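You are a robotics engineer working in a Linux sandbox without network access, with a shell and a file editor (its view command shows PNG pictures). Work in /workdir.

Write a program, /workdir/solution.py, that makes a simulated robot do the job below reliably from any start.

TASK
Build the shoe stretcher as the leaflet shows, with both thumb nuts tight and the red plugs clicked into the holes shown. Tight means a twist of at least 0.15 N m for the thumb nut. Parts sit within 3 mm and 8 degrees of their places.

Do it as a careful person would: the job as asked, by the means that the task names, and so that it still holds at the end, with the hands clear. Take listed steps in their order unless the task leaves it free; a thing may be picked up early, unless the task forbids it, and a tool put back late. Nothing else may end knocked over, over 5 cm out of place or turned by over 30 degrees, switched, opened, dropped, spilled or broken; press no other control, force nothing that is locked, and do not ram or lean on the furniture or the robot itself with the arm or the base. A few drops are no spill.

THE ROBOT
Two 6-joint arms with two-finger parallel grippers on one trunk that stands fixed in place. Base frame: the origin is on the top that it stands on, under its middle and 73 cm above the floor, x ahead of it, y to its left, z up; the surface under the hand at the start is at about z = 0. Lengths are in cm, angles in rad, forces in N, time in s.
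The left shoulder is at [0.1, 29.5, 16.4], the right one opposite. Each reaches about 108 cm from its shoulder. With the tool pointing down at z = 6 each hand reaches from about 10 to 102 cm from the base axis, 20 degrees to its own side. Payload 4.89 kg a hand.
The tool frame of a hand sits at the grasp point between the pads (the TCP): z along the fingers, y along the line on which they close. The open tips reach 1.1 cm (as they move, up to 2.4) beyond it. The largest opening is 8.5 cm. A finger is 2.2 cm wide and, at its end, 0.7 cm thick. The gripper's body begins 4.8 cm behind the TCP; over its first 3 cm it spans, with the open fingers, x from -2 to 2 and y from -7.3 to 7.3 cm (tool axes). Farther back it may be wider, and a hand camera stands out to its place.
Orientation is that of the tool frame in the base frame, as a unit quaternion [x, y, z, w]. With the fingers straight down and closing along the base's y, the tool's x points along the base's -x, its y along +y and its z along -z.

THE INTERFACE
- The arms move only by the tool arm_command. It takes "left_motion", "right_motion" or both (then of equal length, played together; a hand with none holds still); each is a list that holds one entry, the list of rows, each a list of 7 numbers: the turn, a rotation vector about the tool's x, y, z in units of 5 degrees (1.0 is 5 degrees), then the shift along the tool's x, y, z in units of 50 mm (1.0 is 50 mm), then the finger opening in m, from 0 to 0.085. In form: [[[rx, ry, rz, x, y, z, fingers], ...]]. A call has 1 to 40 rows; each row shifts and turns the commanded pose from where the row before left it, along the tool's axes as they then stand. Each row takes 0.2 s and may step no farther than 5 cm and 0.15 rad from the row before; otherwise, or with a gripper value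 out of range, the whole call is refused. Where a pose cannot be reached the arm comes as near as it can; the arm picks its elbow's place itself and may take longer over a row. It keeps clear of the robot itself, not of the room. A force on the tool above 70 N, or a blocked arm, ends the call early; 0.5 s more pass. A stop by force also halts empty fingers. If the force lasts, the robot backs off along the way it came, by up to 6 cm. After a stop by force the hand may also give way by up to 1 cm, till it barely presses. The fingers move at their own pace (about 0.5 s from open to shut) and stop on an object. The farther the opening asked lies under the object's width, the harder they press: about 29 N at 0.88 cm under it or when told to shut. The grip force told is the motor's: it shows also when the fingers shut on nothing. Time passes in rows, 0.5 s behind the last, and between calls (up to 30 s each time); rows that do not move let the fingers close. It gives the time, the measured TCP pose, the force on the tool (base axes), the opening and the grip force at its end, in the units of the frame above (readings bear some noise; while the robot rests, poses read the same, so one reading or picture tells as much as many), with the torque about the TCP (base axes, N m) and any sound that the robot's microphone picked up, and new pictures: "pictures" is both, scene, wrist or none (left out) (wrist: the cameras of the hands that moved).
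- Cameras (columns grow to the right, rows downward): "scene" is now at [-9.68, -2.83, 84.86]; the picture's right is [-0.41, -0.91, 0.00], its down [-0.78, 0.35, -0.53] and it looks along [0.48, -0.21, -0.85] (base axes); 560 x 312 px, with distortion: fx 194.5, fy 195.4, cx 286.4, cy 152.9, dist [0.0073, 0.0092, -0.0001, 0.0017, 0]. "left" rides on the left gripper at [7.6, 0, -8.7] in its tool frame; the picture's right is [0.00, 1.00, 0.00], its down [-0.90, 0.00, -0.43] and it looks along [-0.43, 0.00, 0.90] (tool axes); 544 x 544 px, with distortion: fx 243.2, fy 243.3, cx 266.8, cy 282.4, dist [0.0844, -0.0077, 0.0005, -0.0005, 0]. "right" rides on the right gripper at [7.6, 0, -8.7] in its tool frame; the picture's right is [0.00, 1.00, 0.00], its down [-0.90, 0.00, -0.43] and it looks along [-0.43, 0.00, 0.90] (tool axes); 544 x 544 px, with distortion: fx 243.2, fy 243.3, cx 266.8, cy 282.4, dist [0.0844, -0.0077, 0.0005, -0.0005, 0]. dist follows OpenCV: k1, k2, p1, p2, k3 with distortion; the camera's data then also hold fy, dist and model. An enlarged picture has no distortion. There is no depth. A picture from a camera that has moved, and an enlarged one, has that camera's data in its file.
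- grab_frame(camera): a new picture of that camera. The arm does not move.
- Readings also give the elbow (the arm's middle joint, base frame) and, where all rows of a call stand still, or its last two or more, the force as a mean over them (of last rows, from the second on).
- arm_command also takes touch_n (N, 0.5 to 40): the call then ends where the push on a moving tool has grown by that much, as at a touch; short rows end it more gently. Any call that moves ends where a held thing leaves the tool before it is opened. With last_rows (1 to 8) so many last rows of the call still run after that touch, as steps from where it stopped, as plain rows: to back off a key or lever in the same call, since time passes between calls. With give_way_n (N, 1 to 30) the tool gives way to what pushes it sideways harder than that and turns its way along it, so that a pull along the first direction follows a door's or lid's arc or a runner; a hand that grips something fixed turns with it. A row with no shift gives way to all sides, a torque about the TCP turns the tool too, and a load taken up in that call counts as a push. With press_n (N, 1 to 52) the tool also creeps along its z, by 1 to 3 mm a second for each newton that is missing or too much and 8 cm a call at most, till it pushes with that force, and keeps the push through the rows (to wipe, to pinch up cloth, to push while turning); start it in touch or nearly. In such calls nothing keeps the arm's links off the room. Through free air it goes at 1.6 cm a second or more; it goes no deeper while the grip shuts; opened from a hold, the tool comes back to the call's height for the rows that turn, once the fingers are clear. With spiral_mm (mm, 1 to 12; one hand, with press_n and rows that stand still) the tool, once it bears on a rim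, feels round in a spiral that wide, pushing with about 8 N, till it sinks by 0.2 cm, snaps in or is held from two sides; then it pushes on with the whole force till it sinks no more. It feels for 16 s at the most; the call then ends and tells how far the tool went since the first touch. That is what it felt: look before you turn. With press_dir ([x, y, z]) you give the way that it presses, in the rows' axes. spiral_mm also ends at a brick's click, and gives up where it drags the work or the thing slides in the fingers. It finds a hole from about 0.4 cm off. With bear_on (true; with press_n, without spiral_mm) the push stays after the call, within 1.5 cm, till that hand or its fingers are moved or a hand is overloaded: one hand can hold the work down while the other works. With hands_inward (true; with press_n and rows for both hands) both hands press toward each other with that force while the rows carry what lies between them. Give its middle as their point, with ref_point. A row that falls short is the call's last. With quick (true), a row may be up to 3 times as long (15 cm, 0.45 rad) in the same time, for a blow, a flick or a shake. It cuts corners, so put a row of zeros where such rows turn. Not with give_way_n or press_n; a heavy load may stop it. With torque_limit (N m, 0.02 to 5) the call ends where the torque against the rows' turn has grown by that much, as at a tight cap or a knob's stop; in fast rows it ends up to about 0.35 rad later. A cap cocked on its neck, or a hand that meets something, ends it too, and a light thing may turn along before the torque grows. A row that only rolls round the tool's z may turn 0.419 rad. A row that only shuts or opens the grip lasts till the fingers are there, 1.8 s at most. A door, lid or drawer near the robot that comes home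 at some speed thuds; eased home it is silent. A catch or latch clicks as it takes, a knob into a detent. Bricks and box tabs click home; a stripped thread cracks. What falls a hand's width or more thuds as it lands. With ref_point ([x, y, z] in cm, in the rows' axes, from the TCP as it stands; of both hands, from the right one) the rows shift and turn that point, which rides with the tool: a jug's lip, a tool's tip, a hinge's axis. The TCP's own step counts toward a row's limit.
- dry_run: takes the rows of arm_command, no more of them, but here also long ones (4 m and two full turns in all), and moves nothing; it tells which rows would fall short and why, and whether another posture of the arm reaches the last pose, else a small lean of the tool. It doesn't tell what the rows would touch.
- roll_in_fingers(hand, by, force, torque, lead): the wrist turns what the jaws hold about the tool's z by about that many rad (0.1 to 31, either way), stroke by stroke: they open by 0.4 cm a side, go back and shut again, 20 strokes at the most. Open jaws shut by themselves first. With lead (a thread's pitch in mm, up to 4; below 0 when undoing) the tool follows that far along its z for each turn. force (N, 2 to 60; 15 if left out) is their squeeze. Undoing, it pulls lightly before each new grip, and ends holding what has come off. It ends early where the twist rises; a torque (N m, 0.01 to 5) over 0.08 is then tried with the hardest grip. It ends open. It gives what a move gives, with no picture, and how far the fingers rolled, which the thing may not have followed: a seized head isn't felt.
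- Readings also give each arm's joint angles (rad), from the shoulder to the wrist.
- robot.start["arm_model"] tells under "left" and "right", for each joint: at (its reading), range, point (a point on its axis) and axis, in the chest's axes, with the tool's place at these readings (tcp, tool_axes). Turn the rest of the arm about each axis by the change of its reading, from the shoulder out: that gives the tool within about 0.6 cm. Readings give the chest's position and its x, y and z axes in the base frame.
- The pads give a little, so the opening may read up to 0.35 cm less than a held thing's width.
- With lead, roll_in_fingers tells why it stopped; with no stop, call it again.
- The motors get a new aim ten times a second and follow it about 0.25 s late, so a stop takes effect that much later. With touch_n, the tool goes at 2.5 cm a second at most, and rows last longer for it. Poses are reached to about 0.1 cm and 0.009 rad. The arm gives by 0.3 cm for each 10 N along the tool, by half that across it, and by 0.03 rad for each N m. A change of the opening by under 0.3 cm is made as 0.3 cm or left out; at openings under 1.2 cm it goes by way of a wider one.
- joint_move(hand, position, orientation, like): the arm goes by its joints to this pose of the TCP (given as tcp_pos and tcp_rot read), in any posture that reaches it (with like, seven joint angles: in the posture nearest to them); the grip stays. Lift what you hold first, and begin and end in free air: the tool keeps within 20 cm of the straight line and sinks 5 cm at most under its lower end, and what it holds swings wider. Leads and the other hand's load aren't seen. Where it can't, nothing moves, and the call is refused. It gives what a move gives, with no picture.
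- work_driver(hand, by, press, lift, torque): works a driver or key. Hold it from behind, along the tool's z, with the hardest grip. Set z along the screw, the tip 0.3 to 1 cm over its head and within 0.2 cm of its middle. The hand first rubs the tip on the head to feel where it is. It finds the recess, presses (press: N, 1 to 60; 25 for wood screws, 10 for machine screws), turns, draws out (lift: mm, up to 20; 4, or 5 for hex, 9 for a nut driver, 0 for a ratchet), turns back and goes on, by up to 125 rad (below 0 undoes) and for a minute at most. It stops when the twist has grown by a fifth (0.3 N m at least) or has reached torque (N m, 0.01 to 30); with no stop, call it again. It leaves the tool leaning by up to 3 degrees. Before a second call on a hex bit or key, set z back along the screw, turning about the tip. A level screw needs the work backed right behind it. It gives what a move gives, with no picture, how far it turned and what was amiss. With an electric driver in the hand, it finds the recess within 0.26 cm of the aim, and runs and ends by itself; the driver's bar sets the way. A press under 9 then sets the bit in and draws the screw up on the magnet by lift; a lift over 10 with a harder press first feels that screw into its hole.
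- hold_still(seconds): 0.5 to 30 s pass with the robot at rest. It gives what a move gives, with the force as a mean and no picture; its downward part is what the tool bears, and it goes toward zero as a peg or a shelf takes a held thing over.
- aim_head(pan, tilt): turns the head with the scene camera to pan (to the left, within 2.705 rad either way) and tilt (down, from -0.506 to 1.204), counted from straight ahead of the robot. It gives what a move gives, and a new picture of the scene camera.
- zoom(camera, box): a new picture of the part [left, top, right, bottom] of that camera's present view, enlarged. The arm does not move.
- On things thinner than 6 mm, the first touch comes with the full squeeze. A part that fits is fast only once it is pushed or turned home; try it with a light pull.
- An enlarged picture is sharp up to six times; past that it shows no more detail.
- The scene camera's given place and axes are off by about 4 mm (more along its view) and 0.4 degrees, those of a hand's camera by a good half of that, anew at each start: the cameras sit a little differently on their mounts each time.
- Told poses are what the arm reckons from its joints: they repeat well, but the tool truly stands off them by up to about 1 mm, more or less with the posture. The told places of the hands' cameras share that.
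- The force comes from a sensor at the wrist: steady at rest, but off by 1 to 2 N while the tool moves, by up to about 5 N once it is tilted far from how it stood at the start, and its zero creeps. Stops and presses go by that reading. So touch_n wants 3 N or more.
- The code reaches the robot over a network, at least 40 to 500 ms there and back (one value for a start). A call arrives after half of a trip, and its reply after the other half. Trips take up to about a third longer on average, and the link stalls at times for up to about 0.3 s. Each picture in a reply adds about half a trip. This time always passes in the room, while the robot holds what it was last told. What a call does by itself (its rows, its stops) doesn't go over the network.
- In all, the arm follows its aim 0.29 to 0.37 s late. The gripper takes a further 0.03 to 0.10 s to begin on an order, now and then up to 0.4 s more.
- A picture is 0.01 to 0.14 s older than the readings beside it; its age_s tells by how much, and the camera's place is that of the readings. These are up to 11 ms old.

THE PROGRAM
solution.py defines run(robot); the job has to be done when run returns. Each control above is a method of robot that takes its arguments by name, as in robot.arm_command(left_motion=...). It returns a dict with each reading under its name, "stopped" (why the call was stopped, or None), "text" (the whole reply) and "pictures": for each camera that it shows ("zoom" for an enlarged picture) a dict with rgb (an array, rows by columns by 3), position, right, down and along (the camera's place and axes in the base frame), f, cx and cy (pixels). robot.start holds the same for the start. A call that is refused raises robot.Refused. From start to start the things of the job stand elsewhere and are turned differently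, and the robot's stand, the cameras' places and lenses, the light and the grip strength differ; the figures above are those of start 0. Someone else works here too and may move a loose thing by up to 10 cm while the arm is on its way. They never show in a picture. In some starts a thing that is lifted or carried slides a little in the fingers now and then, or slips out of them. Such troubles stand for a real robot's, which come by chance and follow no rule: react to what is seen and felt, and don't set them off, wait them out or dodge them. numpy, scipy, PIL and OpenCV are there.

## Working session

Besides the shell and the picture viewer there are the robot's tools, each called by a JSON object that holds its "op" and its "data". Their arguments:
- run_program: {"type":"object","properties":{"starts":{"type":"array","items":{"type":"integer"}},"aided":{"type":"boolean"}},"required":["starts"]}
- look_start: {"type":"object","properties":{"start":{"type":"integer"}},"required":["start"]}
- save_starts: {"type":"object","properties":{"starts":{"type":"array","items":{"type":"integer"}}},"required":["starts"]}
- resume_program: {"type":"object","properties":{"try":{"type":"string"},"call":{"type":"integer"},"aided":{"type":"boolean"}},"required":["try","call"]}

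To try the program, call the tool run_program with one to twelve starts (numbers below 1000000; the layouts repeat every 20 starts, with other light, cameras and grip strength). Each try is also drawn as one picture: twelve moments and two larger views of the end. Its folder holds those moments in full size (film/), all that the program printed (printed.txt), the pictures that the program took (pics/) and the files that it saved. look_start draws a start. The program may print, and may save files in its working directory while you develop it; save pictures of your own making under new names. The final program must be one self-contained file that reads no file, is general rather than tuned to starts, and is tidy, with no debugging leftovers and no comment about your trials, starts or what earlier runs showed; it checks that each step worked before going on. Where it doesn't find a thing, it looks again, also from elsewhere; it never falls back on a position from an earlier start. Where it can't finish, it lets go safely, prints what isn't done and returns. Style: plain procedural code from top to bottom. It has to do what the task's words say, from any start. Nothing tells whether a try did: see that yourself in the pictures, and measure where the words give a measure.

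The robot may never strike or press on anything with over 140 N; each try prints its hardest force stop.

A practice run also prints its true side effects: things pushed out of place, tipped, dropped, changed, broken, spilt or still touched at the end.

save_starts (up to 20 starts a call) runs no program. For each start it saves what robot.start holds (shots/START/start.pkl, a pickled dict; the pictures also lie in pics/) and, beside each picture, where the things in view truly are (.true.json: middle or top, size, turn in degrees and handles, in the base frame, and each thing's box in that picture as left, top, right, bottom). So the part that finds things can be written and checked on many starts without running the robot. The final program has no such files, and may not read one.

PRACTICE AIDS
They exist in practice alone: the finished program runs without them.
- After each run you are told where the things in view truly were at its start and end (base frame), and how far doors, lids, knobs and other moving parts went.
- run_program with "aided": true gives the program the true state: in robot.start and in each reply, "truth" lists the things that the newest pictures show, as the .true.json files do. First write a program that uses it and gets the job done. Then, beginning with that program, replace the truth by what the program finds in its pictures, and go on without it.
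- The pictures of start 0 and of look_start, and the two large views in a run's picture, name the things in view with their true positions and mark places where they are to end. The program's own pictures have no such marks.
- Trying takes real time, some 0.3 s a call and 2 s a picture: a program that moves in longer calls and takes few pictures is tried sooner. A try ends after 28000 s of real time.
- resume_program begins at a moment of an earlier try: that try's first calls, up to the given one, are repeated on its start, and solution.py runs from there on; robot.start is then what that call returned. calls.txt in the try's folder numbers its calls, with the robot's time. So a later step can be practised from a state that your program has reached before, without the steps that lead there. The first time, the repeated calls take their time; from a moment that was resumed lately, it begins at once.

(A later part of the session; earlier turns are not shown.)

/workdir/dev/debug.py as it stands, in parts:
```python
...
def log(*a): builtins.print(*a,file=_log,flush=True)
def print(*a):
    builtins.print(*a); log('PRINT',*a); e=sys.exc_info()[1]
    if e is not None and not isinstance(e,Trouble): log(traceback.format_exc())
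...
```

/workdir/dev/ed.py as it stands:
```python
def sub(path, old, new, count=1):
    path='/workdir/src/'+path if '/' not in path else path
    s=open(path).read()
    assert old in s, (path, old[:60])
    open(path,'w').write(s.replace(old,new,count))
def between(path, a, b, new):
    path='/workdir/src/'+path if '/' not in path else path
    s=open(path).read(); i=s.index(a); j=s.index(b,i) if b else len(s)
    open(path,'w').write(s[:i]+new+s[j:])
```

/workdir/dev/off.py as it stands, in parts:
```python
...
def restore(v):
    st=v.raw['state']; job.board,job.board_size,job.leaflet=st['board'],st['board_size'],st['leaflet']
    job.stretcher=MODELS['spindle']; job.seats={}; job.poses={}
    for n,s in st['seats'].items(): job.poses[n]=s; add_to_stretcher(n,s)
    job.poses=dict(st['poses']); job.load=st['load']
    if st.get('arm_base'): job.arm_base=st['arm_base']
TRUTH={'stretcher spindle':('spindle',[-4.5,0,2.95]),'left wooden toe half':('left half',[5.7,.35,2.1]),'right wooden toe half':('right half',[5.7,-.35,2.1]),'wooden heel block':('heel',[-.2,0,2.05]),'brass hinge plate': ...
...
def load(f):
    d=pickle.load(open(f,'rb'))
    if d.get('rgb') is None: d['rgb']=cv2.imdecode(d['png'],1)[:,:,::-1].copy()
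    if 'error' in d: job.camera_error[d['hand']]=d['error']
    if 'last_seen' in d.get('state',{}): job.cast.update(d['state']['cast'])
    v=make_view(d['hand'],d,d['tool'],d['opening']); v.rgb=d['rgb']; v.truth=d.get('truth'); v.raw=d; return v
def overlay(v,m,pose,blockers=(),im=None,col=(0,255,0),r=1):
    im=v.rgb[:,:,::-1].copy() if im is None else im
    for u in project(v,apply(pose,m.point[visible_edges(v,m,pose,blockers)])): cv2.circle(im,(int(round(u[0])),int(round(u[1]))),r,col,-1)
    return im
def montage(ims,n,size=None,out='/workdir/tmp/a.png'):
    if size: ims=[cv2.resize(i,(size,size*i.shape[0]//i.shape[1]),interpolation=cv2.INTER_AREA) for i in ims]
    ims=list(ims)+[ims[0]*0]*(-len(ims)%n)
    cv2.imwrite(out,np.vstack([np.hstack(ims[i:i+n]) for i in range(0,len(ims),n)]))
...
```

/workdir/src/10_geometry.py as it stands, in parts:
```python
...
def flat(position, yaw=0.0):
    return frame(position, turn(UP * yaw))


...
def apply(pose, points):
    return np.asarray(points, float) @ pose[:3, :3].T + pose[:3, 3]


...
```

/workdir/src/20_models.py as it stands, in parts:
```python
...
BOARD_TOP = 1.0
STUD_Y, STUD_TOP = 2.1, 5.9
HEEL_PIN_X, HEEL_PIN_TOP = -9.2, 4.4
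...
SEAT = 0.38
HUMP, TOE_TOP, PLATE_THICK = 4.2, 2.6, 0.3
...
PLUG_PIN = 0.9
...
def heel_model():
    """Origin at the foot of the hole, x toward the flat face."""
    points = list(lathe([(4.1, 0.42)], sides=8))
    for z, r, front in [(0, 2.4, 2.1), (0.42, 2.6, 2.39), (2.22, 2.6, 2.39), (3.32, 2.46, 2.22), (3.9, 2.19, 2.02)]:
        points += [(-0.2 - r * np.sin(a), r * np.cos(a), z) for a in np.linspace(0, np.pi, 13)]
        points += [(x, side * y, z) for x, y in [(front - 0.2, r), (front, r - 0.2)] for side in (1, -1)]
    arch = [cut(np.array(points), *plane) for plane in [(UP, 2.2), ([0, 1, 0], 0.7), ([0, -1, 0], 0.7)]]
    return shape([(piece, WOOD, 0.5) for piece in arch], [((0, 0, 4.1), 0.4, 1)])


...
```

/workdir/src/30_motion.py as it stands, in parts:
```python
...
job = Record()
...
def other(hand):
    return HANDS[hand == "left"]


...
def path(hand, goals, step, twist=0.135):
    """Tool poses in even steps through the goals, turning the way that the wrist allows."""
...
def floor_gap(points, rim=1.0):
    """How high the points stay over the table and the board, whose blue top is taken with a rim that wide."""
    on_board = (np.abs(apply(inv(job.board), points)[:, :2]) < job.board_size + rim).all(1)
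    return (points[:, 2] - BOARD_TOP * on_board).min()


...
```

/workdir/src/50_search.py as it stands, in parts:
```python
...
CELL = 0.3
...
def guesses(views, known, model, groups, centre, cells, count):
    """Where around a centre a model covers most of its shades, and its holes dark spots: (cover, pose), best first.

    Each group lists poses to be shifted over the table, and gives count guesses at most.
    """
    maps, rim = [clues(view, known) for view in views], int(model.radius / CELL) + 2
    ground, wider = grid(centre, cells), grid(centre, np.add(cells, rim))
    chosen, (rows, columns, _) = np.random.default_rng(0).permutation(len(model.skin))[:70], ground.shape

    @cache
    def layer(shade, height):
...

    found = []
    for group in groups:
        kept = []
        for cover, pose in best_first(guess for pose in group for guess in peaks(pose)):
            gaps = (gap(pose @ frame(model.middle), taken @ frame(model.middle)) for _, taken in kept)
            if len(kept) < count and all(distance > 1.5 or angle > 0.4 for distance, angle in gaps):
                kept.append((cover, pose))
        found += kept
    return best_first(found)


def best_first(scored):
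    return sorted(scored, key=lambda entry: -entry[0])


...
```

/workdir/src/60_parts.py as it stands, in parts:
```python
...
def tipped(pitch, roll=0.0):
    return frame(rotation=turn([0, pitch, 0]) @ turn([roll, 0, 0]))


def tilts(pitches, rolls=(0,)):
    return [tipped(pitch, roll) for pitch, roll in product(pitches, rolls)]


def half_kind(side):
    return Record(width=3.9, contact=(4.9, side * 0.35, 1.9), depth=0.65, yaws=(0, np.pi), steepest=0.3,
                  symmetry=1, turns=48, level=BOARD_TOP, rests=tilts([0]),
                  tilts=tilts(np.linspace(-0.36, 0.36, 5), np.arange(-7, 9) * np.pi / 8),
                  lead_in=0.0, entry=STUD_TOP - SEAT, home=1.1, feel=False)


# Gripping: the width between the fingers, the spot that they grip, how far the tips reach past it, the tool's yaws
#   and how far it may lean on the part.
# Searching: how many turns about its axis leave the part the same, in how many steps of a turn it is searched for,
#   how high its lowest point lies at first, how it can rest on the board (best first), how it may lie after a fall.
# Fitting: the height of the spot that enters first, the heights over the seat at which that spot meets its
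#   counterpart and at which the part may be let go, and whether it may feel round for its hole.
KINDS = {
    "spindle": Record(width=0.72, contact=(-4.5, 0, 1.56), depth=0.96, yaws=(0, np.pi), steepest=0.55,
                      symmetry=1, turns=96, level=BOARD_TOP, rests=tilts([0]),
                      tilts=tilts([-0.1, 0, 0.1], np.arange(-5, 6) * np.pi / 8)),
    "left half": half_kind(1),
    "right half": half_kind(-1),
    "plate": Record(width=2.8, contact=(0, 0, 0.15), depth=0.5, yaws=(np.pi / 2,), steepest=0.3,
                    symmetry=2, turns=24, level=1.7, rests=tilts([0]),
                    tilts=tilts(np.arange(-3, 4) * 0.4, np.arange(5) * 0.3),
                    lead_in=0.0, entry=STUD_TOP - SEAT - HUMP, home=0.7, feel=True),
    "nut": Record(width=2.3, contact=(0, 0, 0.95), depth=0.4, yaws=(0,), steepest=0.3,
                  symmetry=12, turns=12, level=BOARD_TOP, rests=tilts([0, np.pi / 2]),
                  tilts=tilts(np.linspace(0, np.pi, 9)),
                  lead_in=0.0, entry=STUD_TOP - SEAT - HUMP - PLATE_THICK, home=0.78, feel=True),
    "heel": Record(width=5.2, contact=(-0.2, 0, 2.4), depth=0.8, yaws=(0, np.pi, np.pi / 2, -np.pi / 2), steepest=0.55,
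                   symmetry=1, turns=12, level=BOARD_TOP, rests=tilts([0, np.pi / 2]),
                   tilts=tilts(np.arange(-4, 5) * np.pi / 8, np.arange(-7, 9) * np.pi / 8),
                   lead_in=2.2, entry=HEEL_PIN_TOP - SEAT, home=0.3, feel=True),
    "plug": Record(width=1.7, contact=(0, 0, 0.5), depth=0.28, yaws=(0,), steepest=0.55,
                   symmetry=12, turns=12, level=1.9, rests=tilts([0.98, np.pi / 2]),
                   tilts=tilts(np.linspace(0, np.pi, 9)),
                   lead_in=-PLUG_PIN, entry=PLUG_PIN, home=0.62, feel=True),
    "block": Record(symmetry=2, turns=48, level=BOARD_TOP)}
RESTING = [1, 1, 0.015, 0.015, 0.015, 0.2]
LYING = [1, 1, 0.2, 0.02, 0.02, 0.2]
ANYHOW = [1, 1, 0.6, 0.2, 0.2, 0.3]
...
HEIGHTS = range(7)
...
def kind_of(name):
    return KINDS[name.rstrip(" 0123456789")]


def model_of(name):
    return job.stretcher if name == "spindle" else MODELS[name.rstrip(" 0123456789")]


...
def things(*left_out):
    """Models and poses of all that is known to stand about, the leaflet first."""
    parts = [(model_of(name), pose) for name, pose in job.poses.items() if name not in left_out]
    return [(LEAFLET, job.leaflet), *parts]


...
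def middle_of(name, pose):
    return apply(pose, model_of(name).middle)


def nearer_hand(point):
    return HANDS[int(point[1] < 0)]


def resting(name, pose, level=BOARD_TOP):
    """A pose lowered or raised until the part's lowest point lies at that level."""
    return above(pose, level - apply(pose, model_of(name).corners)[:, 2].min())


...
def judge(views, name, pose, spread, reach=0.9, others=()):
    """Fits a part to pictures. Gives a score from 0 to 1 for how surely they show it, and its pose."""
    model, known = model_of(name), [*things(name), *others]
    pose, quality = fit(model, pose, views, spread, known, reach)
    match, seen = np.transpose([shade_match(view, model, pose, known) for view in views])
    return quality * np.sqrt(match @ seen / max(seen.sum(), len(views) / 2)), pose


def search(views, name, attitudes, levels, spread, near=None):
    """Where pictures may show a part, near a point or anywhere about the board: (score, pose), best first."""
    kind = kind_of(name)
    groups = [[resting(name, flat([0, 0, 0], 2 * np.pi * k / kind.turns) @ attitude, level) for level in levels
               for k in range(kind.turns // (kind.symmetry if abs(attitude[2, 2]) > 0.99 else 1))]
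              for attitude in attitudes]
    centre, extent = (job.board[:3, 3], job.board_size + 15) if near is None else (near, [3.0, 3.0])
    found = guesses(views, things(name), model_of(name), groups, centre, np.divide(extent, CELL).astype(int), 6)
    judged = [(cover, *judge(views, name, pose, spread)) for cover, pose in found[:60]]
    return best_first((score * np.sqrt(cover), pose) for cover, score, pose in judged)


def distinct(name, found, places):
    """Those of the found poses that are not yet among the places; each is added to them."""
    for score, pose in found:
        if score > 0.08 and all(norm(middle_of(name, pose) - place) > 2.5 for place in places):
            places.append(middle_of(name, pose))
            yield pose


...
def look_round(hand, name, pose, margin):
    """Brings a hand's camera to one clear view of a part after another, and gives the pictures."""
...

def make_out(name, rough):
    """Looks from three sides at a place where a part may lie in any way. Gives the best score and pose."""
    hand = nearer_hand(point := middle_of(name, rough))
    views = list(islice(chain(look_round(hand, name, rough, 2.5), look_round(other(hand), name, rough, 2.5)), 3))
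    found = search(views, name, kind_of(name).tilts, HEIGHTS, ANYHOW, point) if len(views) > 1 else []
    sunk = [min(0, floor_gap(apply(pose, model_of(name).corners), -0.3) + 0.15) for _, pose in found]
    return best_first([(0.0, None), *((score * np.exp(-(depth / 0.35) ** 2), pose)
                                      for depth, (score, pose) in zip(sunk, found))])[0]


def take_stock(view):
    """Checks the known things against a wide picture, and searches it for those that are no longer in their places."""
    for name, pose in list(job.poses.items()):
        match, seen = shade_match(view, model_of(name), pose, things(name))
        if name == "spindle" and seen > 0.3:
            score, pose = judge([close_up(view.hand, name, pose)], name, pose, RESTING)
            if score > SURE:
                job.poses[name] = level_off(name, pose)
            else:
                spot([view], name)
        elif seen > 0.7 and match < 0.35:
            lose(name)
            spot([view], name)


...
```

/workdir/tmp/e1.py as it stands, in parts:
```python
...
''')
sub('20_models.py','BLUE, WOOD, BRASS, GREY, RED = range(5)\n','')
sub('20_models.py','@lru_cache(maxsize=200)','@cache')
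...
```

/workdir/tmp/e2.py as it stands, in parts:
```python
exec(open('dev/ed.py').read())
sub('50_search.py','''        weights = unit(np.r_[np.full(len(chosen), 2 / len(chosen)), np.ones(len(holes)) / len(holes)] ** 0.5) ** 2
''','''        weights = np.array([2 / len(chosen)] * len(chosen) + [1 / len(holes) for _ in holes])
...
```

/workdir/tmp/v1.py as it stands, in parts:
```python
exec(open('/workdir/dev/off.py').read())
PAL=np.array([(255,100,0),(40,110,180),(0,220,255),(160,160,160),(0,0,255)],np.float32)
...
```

View /workdir/tmp/a.png

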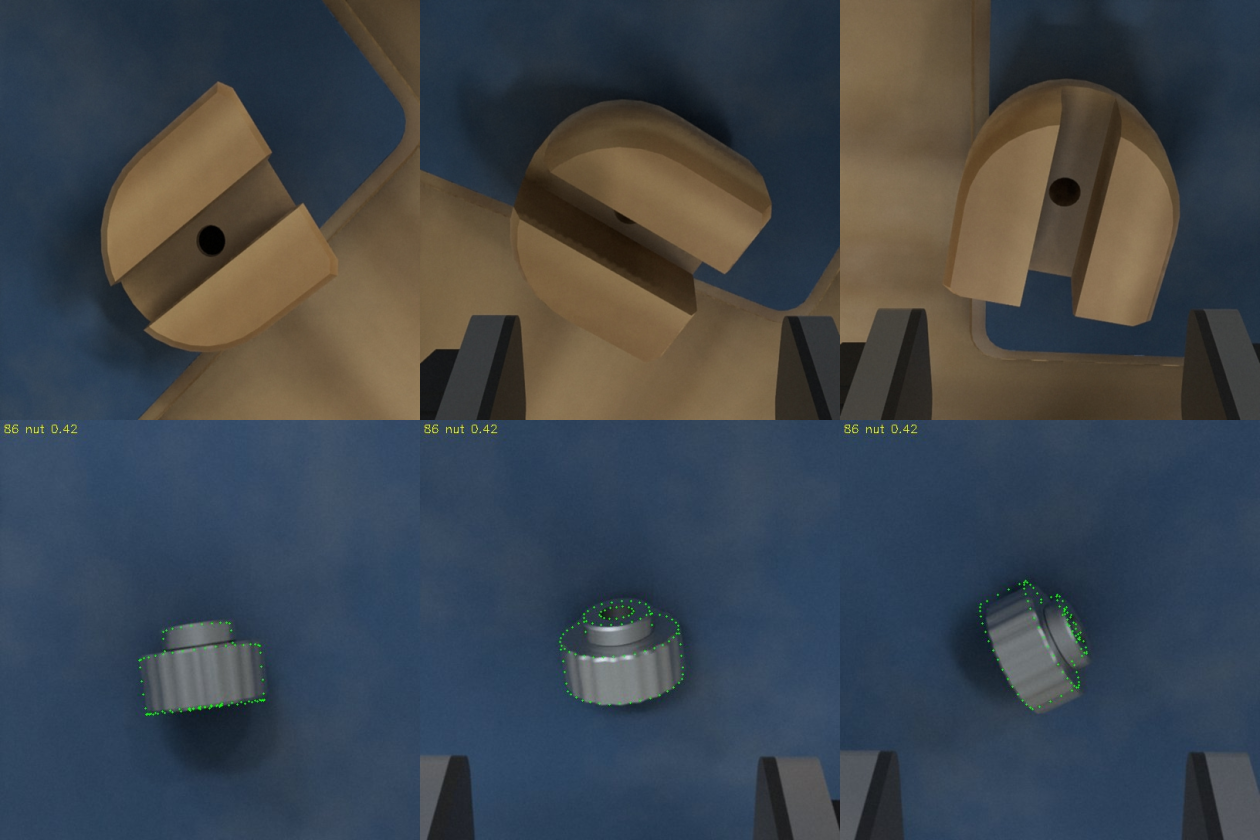

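```bash
cd /workdir && python - <<'EOF'
import sys; sys.path.insert(0,'/workdir/dev')
from ed import *
sub('20_models.py','[((0, 0, 4.1), 0.4, 1)])','[((0, 0, 4.1), 0.4, 1), ((0, 0, 2.2), 0.4, -1)])')
between('60_parts.py','def tilts(','RESTING =','''def tilts(pitches, rolls=(0,)):
    return [tipped(pitch, roll) for pitch, roll in product(pitches, rolls)]


def half_kind(side):
    return Record(width=3.9, contact=(4.9, side * 0.35, 1.9), depth=0.65, yaws=(0, np.pi), steepest=0.3,
                  symmetry=1, turns=48, level=BOARD_TOP,
                  rests=[*tilts([0], [0, side * np.pi / 2, -side * np.pi / 2]), tipped(0.17, np.pi)],
                  tilts=tilts(np.linspace(-0.36, 0.36, 5), np.arange(-7, 9) * np.pi / 8),
                  lead_in=0.0, entry=STUD_TOP - SEAT, home=1.1, feel=False)


# Gripping: the width between the fingers, the spot that they grip, how far the tips reach past it, the tool's yaws
#   and how far it may lean on the part.
# Searching: how many turns about its axis leave the part the same, in how many steps of a turn it is searched for,
#   how high its lowest point lies at first, how it can rest on the board (best first), how it may lie on other parts.
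# Fitting: the height of the spot that enters first, the heights over the seat at which that spot meets its
#   counterpart and at which the part may be let go, and whether it may feel round for its hole.
KINDS = {
    "spindle": Record(width=0.72, contact=(-4.5, 0, 1.56), depth=0.96, yaws=(0, np.pi), steepest=0.55,
                      symmetry=1, turns=96, level=BOARD_TOP, rests=tilts([0], [0, 1.45, -1.45]),
                      tilts=tilts([-0.1, 0, 0.1], np.arange(-5, 6) * np.pi / 8)),
    "left half": half_kind(1),
    "right half": half_kind(-1),
    "plate": Record(width=2.8, contact=(0, 0, 0.15), depth=0.5, yaws=(np.pi / 2,), steepest=0.3,
                    symmetry=2, turns=24, level=1.7, rests=tilts([0]),
                    tilts=tilts(np.arange(-3, 5) * np.pi / 8, np.arange(6) * 0.28),
                    lead_in=0.0, entry=STUD_TOP - SEAT - HUMP, home=0.7, feel=True),
    "nut": Record(width=2.3, contact=(0, 0, 0.95), depth=0.4, yaws=(0,), steepest=0.3,
                  symmetry=12, turns=18, level=BOARD_TOP, rests=tilts([0, 0.73, np.pi / 2, np.pi]),
                  tilts=tilts(np.linspace(0, np.pi, 11)),
                  lead_in=0.0, entry=STUD_TOP - SEAT - HUMP - PLATE_THICK, home=0.78, feel=True),
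    "heel": Record(width=5.2, contact=(-0.2, 0, 2.4), depth=0.8, yaws=(0, np.pi, np.pi / 2, -np.pi / 2), steepest=0.55,
                   symmetry=1, turns=18, level=BOARD_TOP,
                   rests=tilts([0, np.pi / 2]) + tilts([0], [np.pi / 2, -np.pi / 2, np.pi]),
                   tilts=tilts(np.arange(-3, 4) * 0.45, np.arange(-6, 8) * np.pi / 7),
                   lead_in=2.2, entry=HEEL_PIN_TOP - SEAT, home=0.3, feel=True),
    "plug": Record(width=1.7, contact=(0, 0, 0.5), depth=0.28, yaws=(0,), steepest=0.55,
                   symmetry=12, turns=18, level=1.9, rests=tilts([0.98, np.pi / 2, 2.05, np.pi]),
                   tilts=tilts(np.linspace(0, np.pi, 11)),
                   lead_in=-PLUG_PIN, entry=PLUG_PIN, home=0.62, feel=True),
    "block": Record(symmetry=2, turns=48, level=BOARD_TOP)}
''')
between('60_parts.py','def search(','def distinct(','''def search(views, name, attitudes, levels, spread, near=None, each=6):
    """Where pictures may show a part, near a point or anywhere about the board: (score, pose), best first.

    So many guesses are followed up for each attitude.
    """
    kind = kind_of(name)
    groups = [[resting(name, flat([0, 0, 0], 2 * np.pi * k / kind.turns) @ attitude, level) for level in levels
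               for k in range(kind.turns // (kind.symmetry if abs(attitude[2, 2]) > 0.99 else 1))]
              for attitude in attitudes]
    centre, extent = (job.board[:3, 3], job.board_size + 15) if near is None else (near, [3.0, 3.0])
    found = guesses(views, things(name), model_of(name), groups, centre, np.divide(extent, CELL).astype(int), each)
    found = [(0.0, cover, pose) for cover, pose in found]
    for kept in (len(found), len(found) // 12 + 2, 2):
        judged = [(cover, *judge(views, name, pose, spread)) for _, cover, pose in found[:kept]]
        found = best_first([(score * np.sqrt(cover), cover, pose) for cover, score, pose in judged] + found[kept:])
    return [(score, pose) for score, _, pose in found]


''')
between('60_parts.py','def make_out(','def take_stock(','''def best_pose(views, name, point):
    """The score and pose of a part near a point; other attitudes are tried where none of its rests fits well."""
    kind, best = kind_of(name), (0.0, None)
    for attitudes, each in [([np.eye(4), *kind.rests], 16), (kind.tilts, 500 // len(kind.tilts))]:
        for score, pose in search(views, name, attitudes, HEIGHTS, ANYHOW, point, min(each, 16)):
            sunk = min(0, floor_gap(apply(pose, model_of(name).corners), -0.3) + 0.15)
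            best = best_first([best, (score * np.exp(-(sunk / 0.35) ** 2), pose)])[0]
        if best[0] > 0.55:
            break
    return best


def make_out(name, rough):
    """Looks from three sides at a place where a part may lie in any way. Gives the best score and pose."""
    hand = nearer_hand(point := middle_of(name, rough))
    views = list(islice(chain(look_round(hand, name, rough, 2.5), look_round(other(hand), name, rough, 2.5)), 3))
    return best_pose(views, name, point) if len(views) > 1 else (0.0, None)


''')
sub('50_search.py','''    """Where around a centre a model covers most of its shades, and its holes dark spots: (cover, pose), best first.
''','''    """Where around a centre a model covers most of its shades, and its holes dark spots: (cover, pose).
''')
sub('50_search.py','''        found += kept
    return best_first(found)''','''        found += kept
    return found''')
EOF
cat > tmp/m1.py <<'EOF'
# make_out on saved three-view sets: python tmp/m1.py PART NPARTS runglob [filter]
exec(open('/workdir/dev/off.py').read())
import re
cases=[]
for d in sorted(glob.glob(f'/workdir/runs/{sys.argv[3]}')):
    seen=set()
    for m in re.finditer(r'search v\[(\d+), (\d+), (\d+)\] ([a-z 0-9]+) \(\d+s\): ([\d.]+) \[([^\]]+)\].*true-fit \[([^\]]+)\] yaw (\S+) tilt (\S+)',open(d+'/log.txt').read()):
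        e=np.array(m[7].split(),float); key=(m[4],m[8],m[9]) if norm(e)<2.5 else (m[4],'false')
        if key not in seen and (len(sys.argv)<5 or re.search(sys.argv[4],d+m[4])): seen.add(key); cases.append((d,[int(m[k]) for k in (1,2,3)],m[4],float(m[5]),np.array(m[6].split(),float),norm(e)<2.5))
ims=[]
for d,ids,name,old,at,real in cases[int(sys.argv[1])::int(sys.argv[2])]:
    views=[load(f'{d}/v{i:03d}.pkl') for i in ids]; restore(views[-1]); kind=name.rstrip(' 123')
    off=[o for n,o in TRUTH.values() if n==kind][0]
    ts=[t for t in views[0].truth if TRUTH.get(t['name'],[0])[0]==kind]
    t=min(ts,key=lambda t:norm(t['centre']-at)) if ts else None
    point=np.array(t['centre'])+[0.4,-0.4,0] if real and t else at
    t0=time.time(); s,p=best_pose(views,name,point)
    if p is None: print(d[-12:],name,'none'); continue
    print(d[-12:],ids[0],name,'real' if real else 'FALSE',f'old {old:.2f} new {s:.2f}',t and (t['centre']-apply(p,off)).round(2),'tilt',t and t['tilt'],f'{np.degrees(np.arccos(p[2,2])):.0f}',f'{time.time()-t0:.0f}s',flush=True)
    ims+=[overlay(v,model_of(name),p,things(name)) for v in views]
if ims: montage(ims,6,260,f'/workdir/tmp/m{sys.argv[1]}.png')
EOF
export OMP_NUM_THREADS=1; (python tmp/m1.py 0 2 '015_*' > tmp/o0.txt 2>&1 & python tmp/m1.py 1 2 '015_*' > tmp/o1.txt 2>&1; wait); sort tmp/o0.txt tmp/o1.txt
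```

```text
015_start221 86 heel real old 0.53 new 0.78 [ 0.02  0.1  -0.04] tilt 97 97 15s
015_start224 132 plug 1 real old 0.85 new 0.82 [-0.03 -0.1  -0.02] tilt 180 179 4s
015_start224 146 plug 1 real old 0.71 new 0.74 [-0.07 -0.05  0.01] tilt 90 89 4s
015_start224 59 nut 1 real old 0.62 new 0.60 [ 0.   -0.05 -0.02] tilt 180 179 4s
015_start224 73 nut 1 real old 0.62 new 0.61 [-0.04 -0.04 -0.04] tilt 180 180 4s
015_start224 87 nut 1 real old 0.64 new 0.65 [-0.02 -0.04 -0.02] tilt 0 1 4s
015_start224 95 nut 1 real old 0.58 new 0.59 [-0.07 -0.05 -0.03] tilt 0 1 4s
015_start225 100 heel FALSE old 0.29 new 0.27 [-23.68  -4.28   0.04] tilt 0 86 100s
015_start225 89 heel real old 0.30 new 0.77 [ 0.07 -0.07 -0.02] tilt 0 0 16s
015_start229 104 heel real old 0.35 new 0.68 [ 0.02 -0.02 -0.1 ] tilt 180 180 17s
015_start229 164 heel real old 0.32 new 0.67 [-0.01 -0.01  0.01] tilt 180 179 16s
015_start229 65 nut 1 real old 0.67 new 0.68 [ 0.05 -0.03  0.02] tilt 0 0 4s
015_start229 94 heel FALSE old 0.26 new 0.22 [-23.13   8.87   0.04] tilt 180 80 96s
015_start230 124 heel real old 0.30 new 0.65 [-0.02 -0.12 -0.12] tilt 180 180 18s
015_start230 142 heel FALSE old 0.23 new 0.22 [-24.63  56.12  -0.02] tilt 180 80 70s
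015_start230 65 nut 1 real old 0.63 new 0.65 [ 0.02 -0.04 -0.03] tilt 0 1 4s
015_start230 99 heel real old 0.76 new 0.76 [ 0.03 -0.    0.03] tilt 0 0 16s
015_start231 150 nut 2 real old 0.64 new 0.66 [ 0.03 -0.01 -0.05] tilt 0 1 4s
015_start231 173 heel real old 0.68 new 0.67 [-0.01 -0.01  0.06] tilt 0 0 17s
015_start231 189 heel real old 0.35 new 0.72 [ 0.01 -0.03  0.06] tilt 0 0 16s
015_start231 195 heel FALSE old 0.21 new 0.18 [-22.06 -26.34   0.54] tilt 0 82 80s
015_start231 255 heel real old 0.58 new 0.57 [ 0.04 -0.03  0.04] tilt 96 95 16s
015_start231 268 heel real old 0.57 new 0.57 [ 0.   -0.04  0.02] tilt 96 94 17s
015_start231 279 heel real old 0.29 new 0.71 [-0.05  0.02  0.03] tilt 0 0 16s
015_start231 38 left half real old 0.67 new 0.66 [-0.01 -0.08 -0.04] tilt 0 0 15s
015_start231 82 nut 2 real old 0.42 new 0.41 [-0.06 -0.04  0.15] tilt 90 89 16s
015_start231 98 nut 2 FALSE old 0.30 new 0.40 [30.   -6.16  2.32] tilt 0 110 19s
015_start237 104 heel real old 0.35 new 0.68 [-0.03  0.02 -0.03] tilt 0 0 17s
015_start237 117 heel FALSE old 0.14 new 0.19 [23.85 34.13 -0.52] tilt 0 89 91s
015_start237 37 nut 2 real old 0.66 new 0.67 [-0.12  0.01 -0.02] tilt 44 44 5s
015_start237 85 nut 2 real old 0.63 new 0.63 [-0.14 -0.05 -0.14] tilt 0 1 4s
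```

```bash
cd /workdir && ls && wc -l src/*.py dev/*.py && cat mk.sh && cat src/10_*.py src/20_*.py
```

```text
__pycache__
dev
mk.sh
pics
runs
shots
solution.py
src
start0
tmp
   194 src/10_geometry.py
   100 src/20_models.py
   197 src/30_motion.py
   182 src/40_fitting.py
   123 src/50_search.py
   361 src/60_parts.py
   328 src/70_handling.py
   208 src/80_task.py
    53 dev/base.py
    95 dev/debug.py
     9 dev/ed.py
    41 dev/explore1.py
    18 dev/explore2.py
    22 dev/explore3.py
    99 dev/lib1.py
    10 dev/mj.py
    48 dev/models_p.py
    10 dev/mont.py
    88 dev/motion0.py
    35 dev/off.py
     6 dev/quick.py
    13 dev/rep.py
    15 dev/tri.py
    83 dev/vis0.py
  2338 total
#!/bin/bash
# usage: mk.sh [extra files]  -> solution.py
cd /workdir; cat src/*.py "$@" > solution.py; python -m py_compile solution.py && wc -l solution.py
from contextlib import suppress
from functools import cache
from itertools import chain, islice, product
from types import SimpleNamespace as Record

import cv2
import numpy as np
from numpy.linalg import inv, norm
from scipy.optimize import least_squares
from scipy.spatial import ConvexHull
from scipy.spatial.transform import Rotation

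# ---------------------------------------------------------------- poses

UP = np.array([0.0, 0.0, 1.0])
DOWN = np.diag([-1.0, 1.0, -1.0])


def turn(vector):
    return Rotation.from_rotvec(vector).as_matrix()


def turn_vector(matrix):
    return Rotation.from_matrix(matrix).as_rotvec()


def frame(position=(0, 0, 0), rotation=np.eye(3)):
    pose = np.eye(4)
    pose[:3, :3], pose[:3, 3] = rotation, position
    return pose


def flat(position, yaw=0.0):
    return frame(position, turn(UP * yaw))


def nudge(vector):
    """The pose that a six-vector (shift, rotation vector) stands for."""
    return frame(vector[:3], turn(vector[3:]))


def six(pose):
    return np.r_[pose[:3, 3], turn_vector(pose[:3, :3])]


def shifted(pose, shift):
    return frame(pose[:3, 3] + shift, pose[:3, :3])


def above(pose, height):
    return shifted(pose, UP * height)


def at_height(pose, height):
    return above(pose, height - pose[2, 3])


def apply(pose, points):
    return np.asarray(points, float) @ pose[:3, :3].T + pose[:3, 3]


def unit(vectors):
    return vectors / np.maximum(norm(vectors, axis=-1, keepdims=True), 1e-9)


def wrap(angle):
    return (angle + np.pi) % (2 * np.pi) - np.pi


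def yaw_of(pose):
    return np.arctan2(pose[1, 0], pose[0, 0])


def swing(a, b):
    """The smallest rotation vector that turns direction a into direction b."""
    axis = np.cross(a, b)
    return unit(axis) * np.arctan2(norm(axis), np.dot(a, b))


def gap(a, b):
    """Distance and angle between two poses."""
    return norm(a[:3, 3] - b[:3, 3]), norm(turn_vector(a[:3, :3].T @ b[:3, :3]))


# ---------------------------------------------------------------- shapes

BLUE, WOOD, BRASS, GREY, RED, ANY = range(6)


def box(xs, ys, zs):
    return np.array([(x, y, z) for x in xs for y in ys for z in zs], float)


def around(points, margin):
    """The points, each shifted by margin along all axes."""
    points = np.reshape(points, (-1, 1, 3))
    return (points + np.vstack([np.eye(3), -np.eye(3)]) * margin).reshape(-1, 3)


def lathe(profile, centre=(0, 0, 0), along_x=False, sides=20):
    """Points of a round body; profile lists (height, radius)."""
    angles = np.arange(sides) * 2 * np.pi / sides
    points = np.array([(r * np.cos(a), r * np.sin(a), h) for h, r in profile for a in angles])
    return (points[:, [2, 0, 1]] if along_x else points) + centre


def cut(points, normal, level):
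    """Points of that part of a convex body which lies beyond a plane."""
    points = points[ConvexHull(points).vertices]
    height = points @ normal - level
    kept, lost = height >= 0, height < 0
    share = height[kept, None] / (height[kept, None] - height[lost])
    crossings = points[kept, None] + (points[lost] - points[kept, None]) * share[..., None]
    return np.vstack([points[kept], crossings.reshape(-1, 3)])


def depth_in(planes, points):
    return -(points @ planes[:, :3].T + planes[:, 3]).max(axis=-1)


def hull_edges(hull, spacing):
    """Samples of a hull's edges: point, tangent, both face normals and length."""
    samples = []
    for i, corners in enumerate(hull.simplices):
        for k, j in enumerate(hull.neighbors[i]):
            n1, n2 = hull.equations[i, :3], hull.equations[j, :3]
            if j > i and n1 @ n2 < 0.99995:
                a, b = hull.points[np.delete(corners, k)]
                length = norm(b - a)
                count = max(1, round(length / spacing))
                samples += [(*(a + (b - a) * (s + 0.5) / count), *((b - a) / length), *n1, *n2,
                             length / count) for s in range(count)]
    return np.array(samples)


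def hull_skin(hull, count):
    """Evenly spread points on a hull, with their normals."""
    corners = hull.points[hull.simplices]
    area = norm(np.cross(corners[:, 1] - corners[:, 0], corners[:, 2] - corners[:, 0]), axis=1)
    chosen = np.searchsorted(np.cumsum(area), (np.arange(count) + 0.5) / count * area.sum())
    mix = np.random.default_rng(0).dirichlet([1, 1, 1], count)
    return np.einsum("nk,nkd->nd", mix, corners[chosen]), hull.equations[chosen, :3]


def planes_of(points):
    return np.unique(ConvexHull(points).equations.round(5), axis=0)


def shape(solids, holes=(), spacing=0.25):
    """A model made of convex solids (points, shade, weight of its edges) and holes (centre, radius, 1 if on top)."""
    hulls = [ConvexHull(points) for points, _, _ in solids]
    planes = [planes_of(points) for points, _, _ in solids]
    edges, skin = [], []
    for index, (hull, (_, shade, weight)) in enumerate(zip(hulls, solids)):
        rim = hull_edges(hull, spacing)
        spots, normals = hull_skin(hull, int(hull.area * 3) + 8)
        for neighbour in planes[:index] + planes[index + 1:]:
            point, n1, n2 = rim[:, 0:3], rim[:, 6:9], rim[:, 9:12]
            rim = rim[np.maximum(depth_in(neighbour, point + 0.06 * n1 - 0.02 * n2),
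                                 depth_in(neighbour, point + 0.06 * n2 - 0.02 * n1)) < 0]
            free = depth_in(neighbour, spots + 0.03 * normals) < 0
            spots, normals = spots[free], normals[free]
        rim[:, 12] *= weight / spacing
        edges.append(rim)
        skin.append(np.column_stack([spots, normals, np.full(len(spots), shade)]))
    skin = np.vstack(skin)
    for centre, radius, side in holes:
        edges.append([(*(centre + radius * np.array([np.cos(a), np.sin(a), 0])), -np.sin(a), np.cos(a), 0,
                       *UP * side, *UP * side, 2) for a in np.arange(16) * np.pi / 8])
        skin = skin[norm(skin[:, :3] - centre, axis=1) > radius + 0.1]
    edges, corners = np.vstack(edges), np.vstack([hull.points[hull.vertices] for hull in hulls])
    n1, n2, middle = edges[:, 6:9], edges[:, 9:12], (corners.min(0) + corners.max(0)) / 2
    return Record(solids=list(solids), holes=list(holes), planes=planes, corners=corners, middle=middle,
                  radius=norm(corners - middle, axis=1).max(), point=edges[:, 0:3], tangent=edges[:, 3:6],
                  n1=n1, n2=n2, weight=edges[:, 12], sharp=((n1 * n2).sum(1) < 0.8) | (n1 == n2).all(1),
                  skin=skin[:, :3], skin_normal=skin[:, 3:6], shade=skin[:, 6].astype(int))


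def obstacle(pieces):
    """A model that only takes up room."""
    return Record(solids=[(points, ANY, 0) for points in pieces], planes=[planes_of(points) for points in pieces],
                  corners=np.vstack(pieces))


def hidden(points, eye, model, margin=-0.02):
    """Which points the model, grown by margin, hides from the eye (all in the model's frame)."""
    result = np.zeros(len(points), bool)
    for planes in model.planes:
        start = points @ planes[:, :3].T + planes[:, 3] - margin
        rate = planes[:, :3] @ eye + planes[:, 3] - margin - start
        cross = -start / np.where(np.abs(rate) < 1e-9, 1e-9, rate)
        result |= (np.where(rate < 0, cross, 0).max(1).clip(0) < np.where(rate >= 0, cross, 1).min(1).clip(max=1))
    return result


# ---------------------------------------------------------------- the parts (cm)

BOARD_TOP = 1.0
STUD_Y, STUD_TOP = 2.1, 5.9
HEEL_PIN_X, HEEL_PIN_TOP = -9.2, 4.4
TOE_X, BUTT_X = 13.5, -18.3
KNOB = np.array([-16.3, 0, 1.56])
SEAT = 0.38
HUMP, TOE_TOP, PLATE_THICK = 4.2, 2.6, 0.3
PLUG_HOLES = [(5.8, 0.5), (8.4, 0.0), (10.9, -0.6)]
PLUG_PIN = 0.9


def spindle_model():
    """Origin between the studs at foot level, x toward the toe."""
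    solids = []
    for side in (1, -1):
        solids += [(lathe([(0.3, 0.29), (5.75, 0.3), (STUD_TOP, 0.2)], (0, side * STUD_Y, 0)), GREY, 1),
                   (lathe([(0.3, 0.3), (0.82, 0.3), (1.07, 0.15)], (7, side * 2, 0)), GREY, 1)]
    return shape(solids + [
        (lathe([(2.5, 0.35), (4.2, 0.35), (HEEL_PIN_TOP, 0.23)], (HEEL_PIN_X, 0, 0)), GREY, 1),
        (box((-1.36, 1.36), (-3.09, 3.09), (0, 0.3)), GREY, 1),
        (box((6.13, 7.89), (-2.8, 2.8), (0, 0.3)), GREY, 1),
        (box((-7.62, 6.13), (-0.45, 0.45), (0, 0.3)), GREY, 1),
        (box((-10.79, -7.62), (-0.59, 0.59), (0, 2.5)), GREY, 1),
        (box((6.23, 9.17), (-0.39, 0.39), (0.49, 2.27)), BRASS, 1),
        (lathe([(-14.48, 0.36), (6.23, 0.36)], (0, 0, KNOB[2]), True), GREY, 0.3),
        (lathe([(-18.25, 0.94), (-17.56, 1.55), (-15.06, 1.4), (-14.48, 0.5)], (0, 0, KNOB[2]), True), GREY, 0.5)])


def half_model(side):
    """Origin at the foot of the stud hole, x toward the toe; side is 1 for the left half, -1 for the right."""
    def loft(sections):
        points = []
        for x, outer, top in sections:
            wide, tall = min(1, (outer + 1.6) / 2), min(1, top / TOE_TOP)
            points += [(x, side * y, z) for y, z in [
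                (-1.6, 0), (-1.6, top - 0.1), (-1.5, top), (outer - 0.55 * wide, top),
                (outer - 0.17 * wide, top - 0.42 * tall), (outer, top - 1.21 * tall), (outer, 0.89 * tall),
                (outer - 0.23 * wide, 0)]]
        return np.array(points), WOOD, 0.5

    rear = loft([(-2, 1.47, 4), (-1.6, 1.52, HUMP), (2.03, 2.03, HUMP), (4.43, 2.3, TOE_TOP)])
    toe = loft([(4.43, 2.3, TOE_TOP), (6.78, 2.32, TOE_TOP), (9.11, 1.99, TOE_TOP), (11.31, 1.21, TOE_TOP),
                (12.65, 0.32, 2.31), (13.49, -0.69, 1.54)])
    plug_holes = [((x, side * y, TOE_TOP), 0.29, 1) for x, y in PLUG_HOLES]
    return shape([rear, toe], [((0, 0, HUMP), 0.35, 1), *plug_holes])


def heel_model():
    """Origin at the foot of the hole, x toward the flat face."""
    points = list(lathe([(4.1, 0.42)], sides=8))
    for z, r, front in [(0, 2.4, 2.1), (0.42, 2.6, 2.39), (2.22, 2.6, 2.39), (3.32, 2.46, 2.22), (3.9, 2.19, 2.02)]:
        points += [(-0.2 - r * np.sin(a), r * np.cos(a), z) for a in np.linspace(0, np.pi, 13)]
        points += [(x, side * y, z) for x, y in [(front - 0.2, r), (front, r - 0.2)] for side in (1, -1)]
    arch = [cut(np.array(points), *plane) for plane in [(UP, 2.2), ([0, 1, 0], 0.7), ([0, -1, 0], 0.7)]]
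    return shape([(piece, WOOD, 0.5) for piece in arch], [((0, 0, 4.1), 0.4, 1), ((0, 0, 2.2), 0.4, -1)])


def plate_model():
    ends = np.vstack([lathe([(0, 1.4), (PLATE_THICK, 1.4)], (0, side * 1.94, 0)) for side in (1, -1)])
    return shape([(ends, BRASS, 1)], [((0, side * STUD_Y, PLATE_THICK), 0.37, 1) for side in (1, -1)])


def nut_model():
    """Origin under the hub."""
    disc, hub = lathe([(0.44, 1.16), (1.4, 1.16)], sides=36), lathe([(0, 0.65), (0.44, 0.65)])
    return shape([(disc, GREY, 1), (hub, GREY, 1)], [((0, 0, 1.4), 0.33, 1), ((0, 0, 0), 0.33, -1)])


def plug_model():
    """Origin under the head."""
    return shape([(lathe([(0, 0.85), (0.73, 0.85), (1.12, 0.66), (1.34, 0.31)], sides=28), RED, 1),
                  (lathe([(-PLUG_PIN, 0.25), (0, 0.25)]), RED, 0.2)])


MODELS = {"spindle": spindle_model(), "left half": half_model(1), "right half": half_model(-1), "heel": heel_model(),
          "plate": plate_model(), "nut": nut_model(), "plug": plug_model(),
          "block": shape([(box((-7, 7), (-2.5, 2.5), (0, 1.8)), WOOD, 1)])}
LEAFLET = obstacle([np.array([(x, y, z) for x, z in [(0, 0), (15.3, 26.5), (19.3, 0)] for y in (-21.5, 21.5)])])
DRAWING = np.array([4.0, -15.0, 7.0])


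def tip_reach(opening):
    """How far the fingertips stand beyond the TCP."""
    return np.interp(opening, [0, 2, 3.5, 5, 6.5, 8.5], [2.41, 2.44, 2.32, 2.14, 1.82, 1.12])


@cache
def gripper_model(opening, with_camera=False):
    """Palm, pads and links of a gripper, in the tool frame."""
    tip, inner = tip_reach(opening), opening / 2
    solids = [box((-3.8, 3.8), (-4.5, 4.5), (-16, -7.5)), box((-1.6, 1.6), (-4.5, 4.5), (-7.5, -5.2))]
    for mirror in ([1, 1, 1], [1, -1, 1]):
        solids.append(box((-1.1, 1.1), (inner, inner + 0.72), (tip - 3.8, tip)) * mirror)
        solids.append(np.vstack([box((-0.9, 0.9), (inner + 0.3, inner + 1.3), [tip - 0.8]),
                                 box((-1.4, 1.4), (inner + 0.3, inner + 2.8), [tip - 4.4]),
                                 box((-2, 2), (0.3 + inner / 2, 4.8 + inner / 2), [-5.5])]) * mirror)
    return obstacle(solids + [box((4, 10.5), (-3, 3), (-12, -7))] * with_camera)
```

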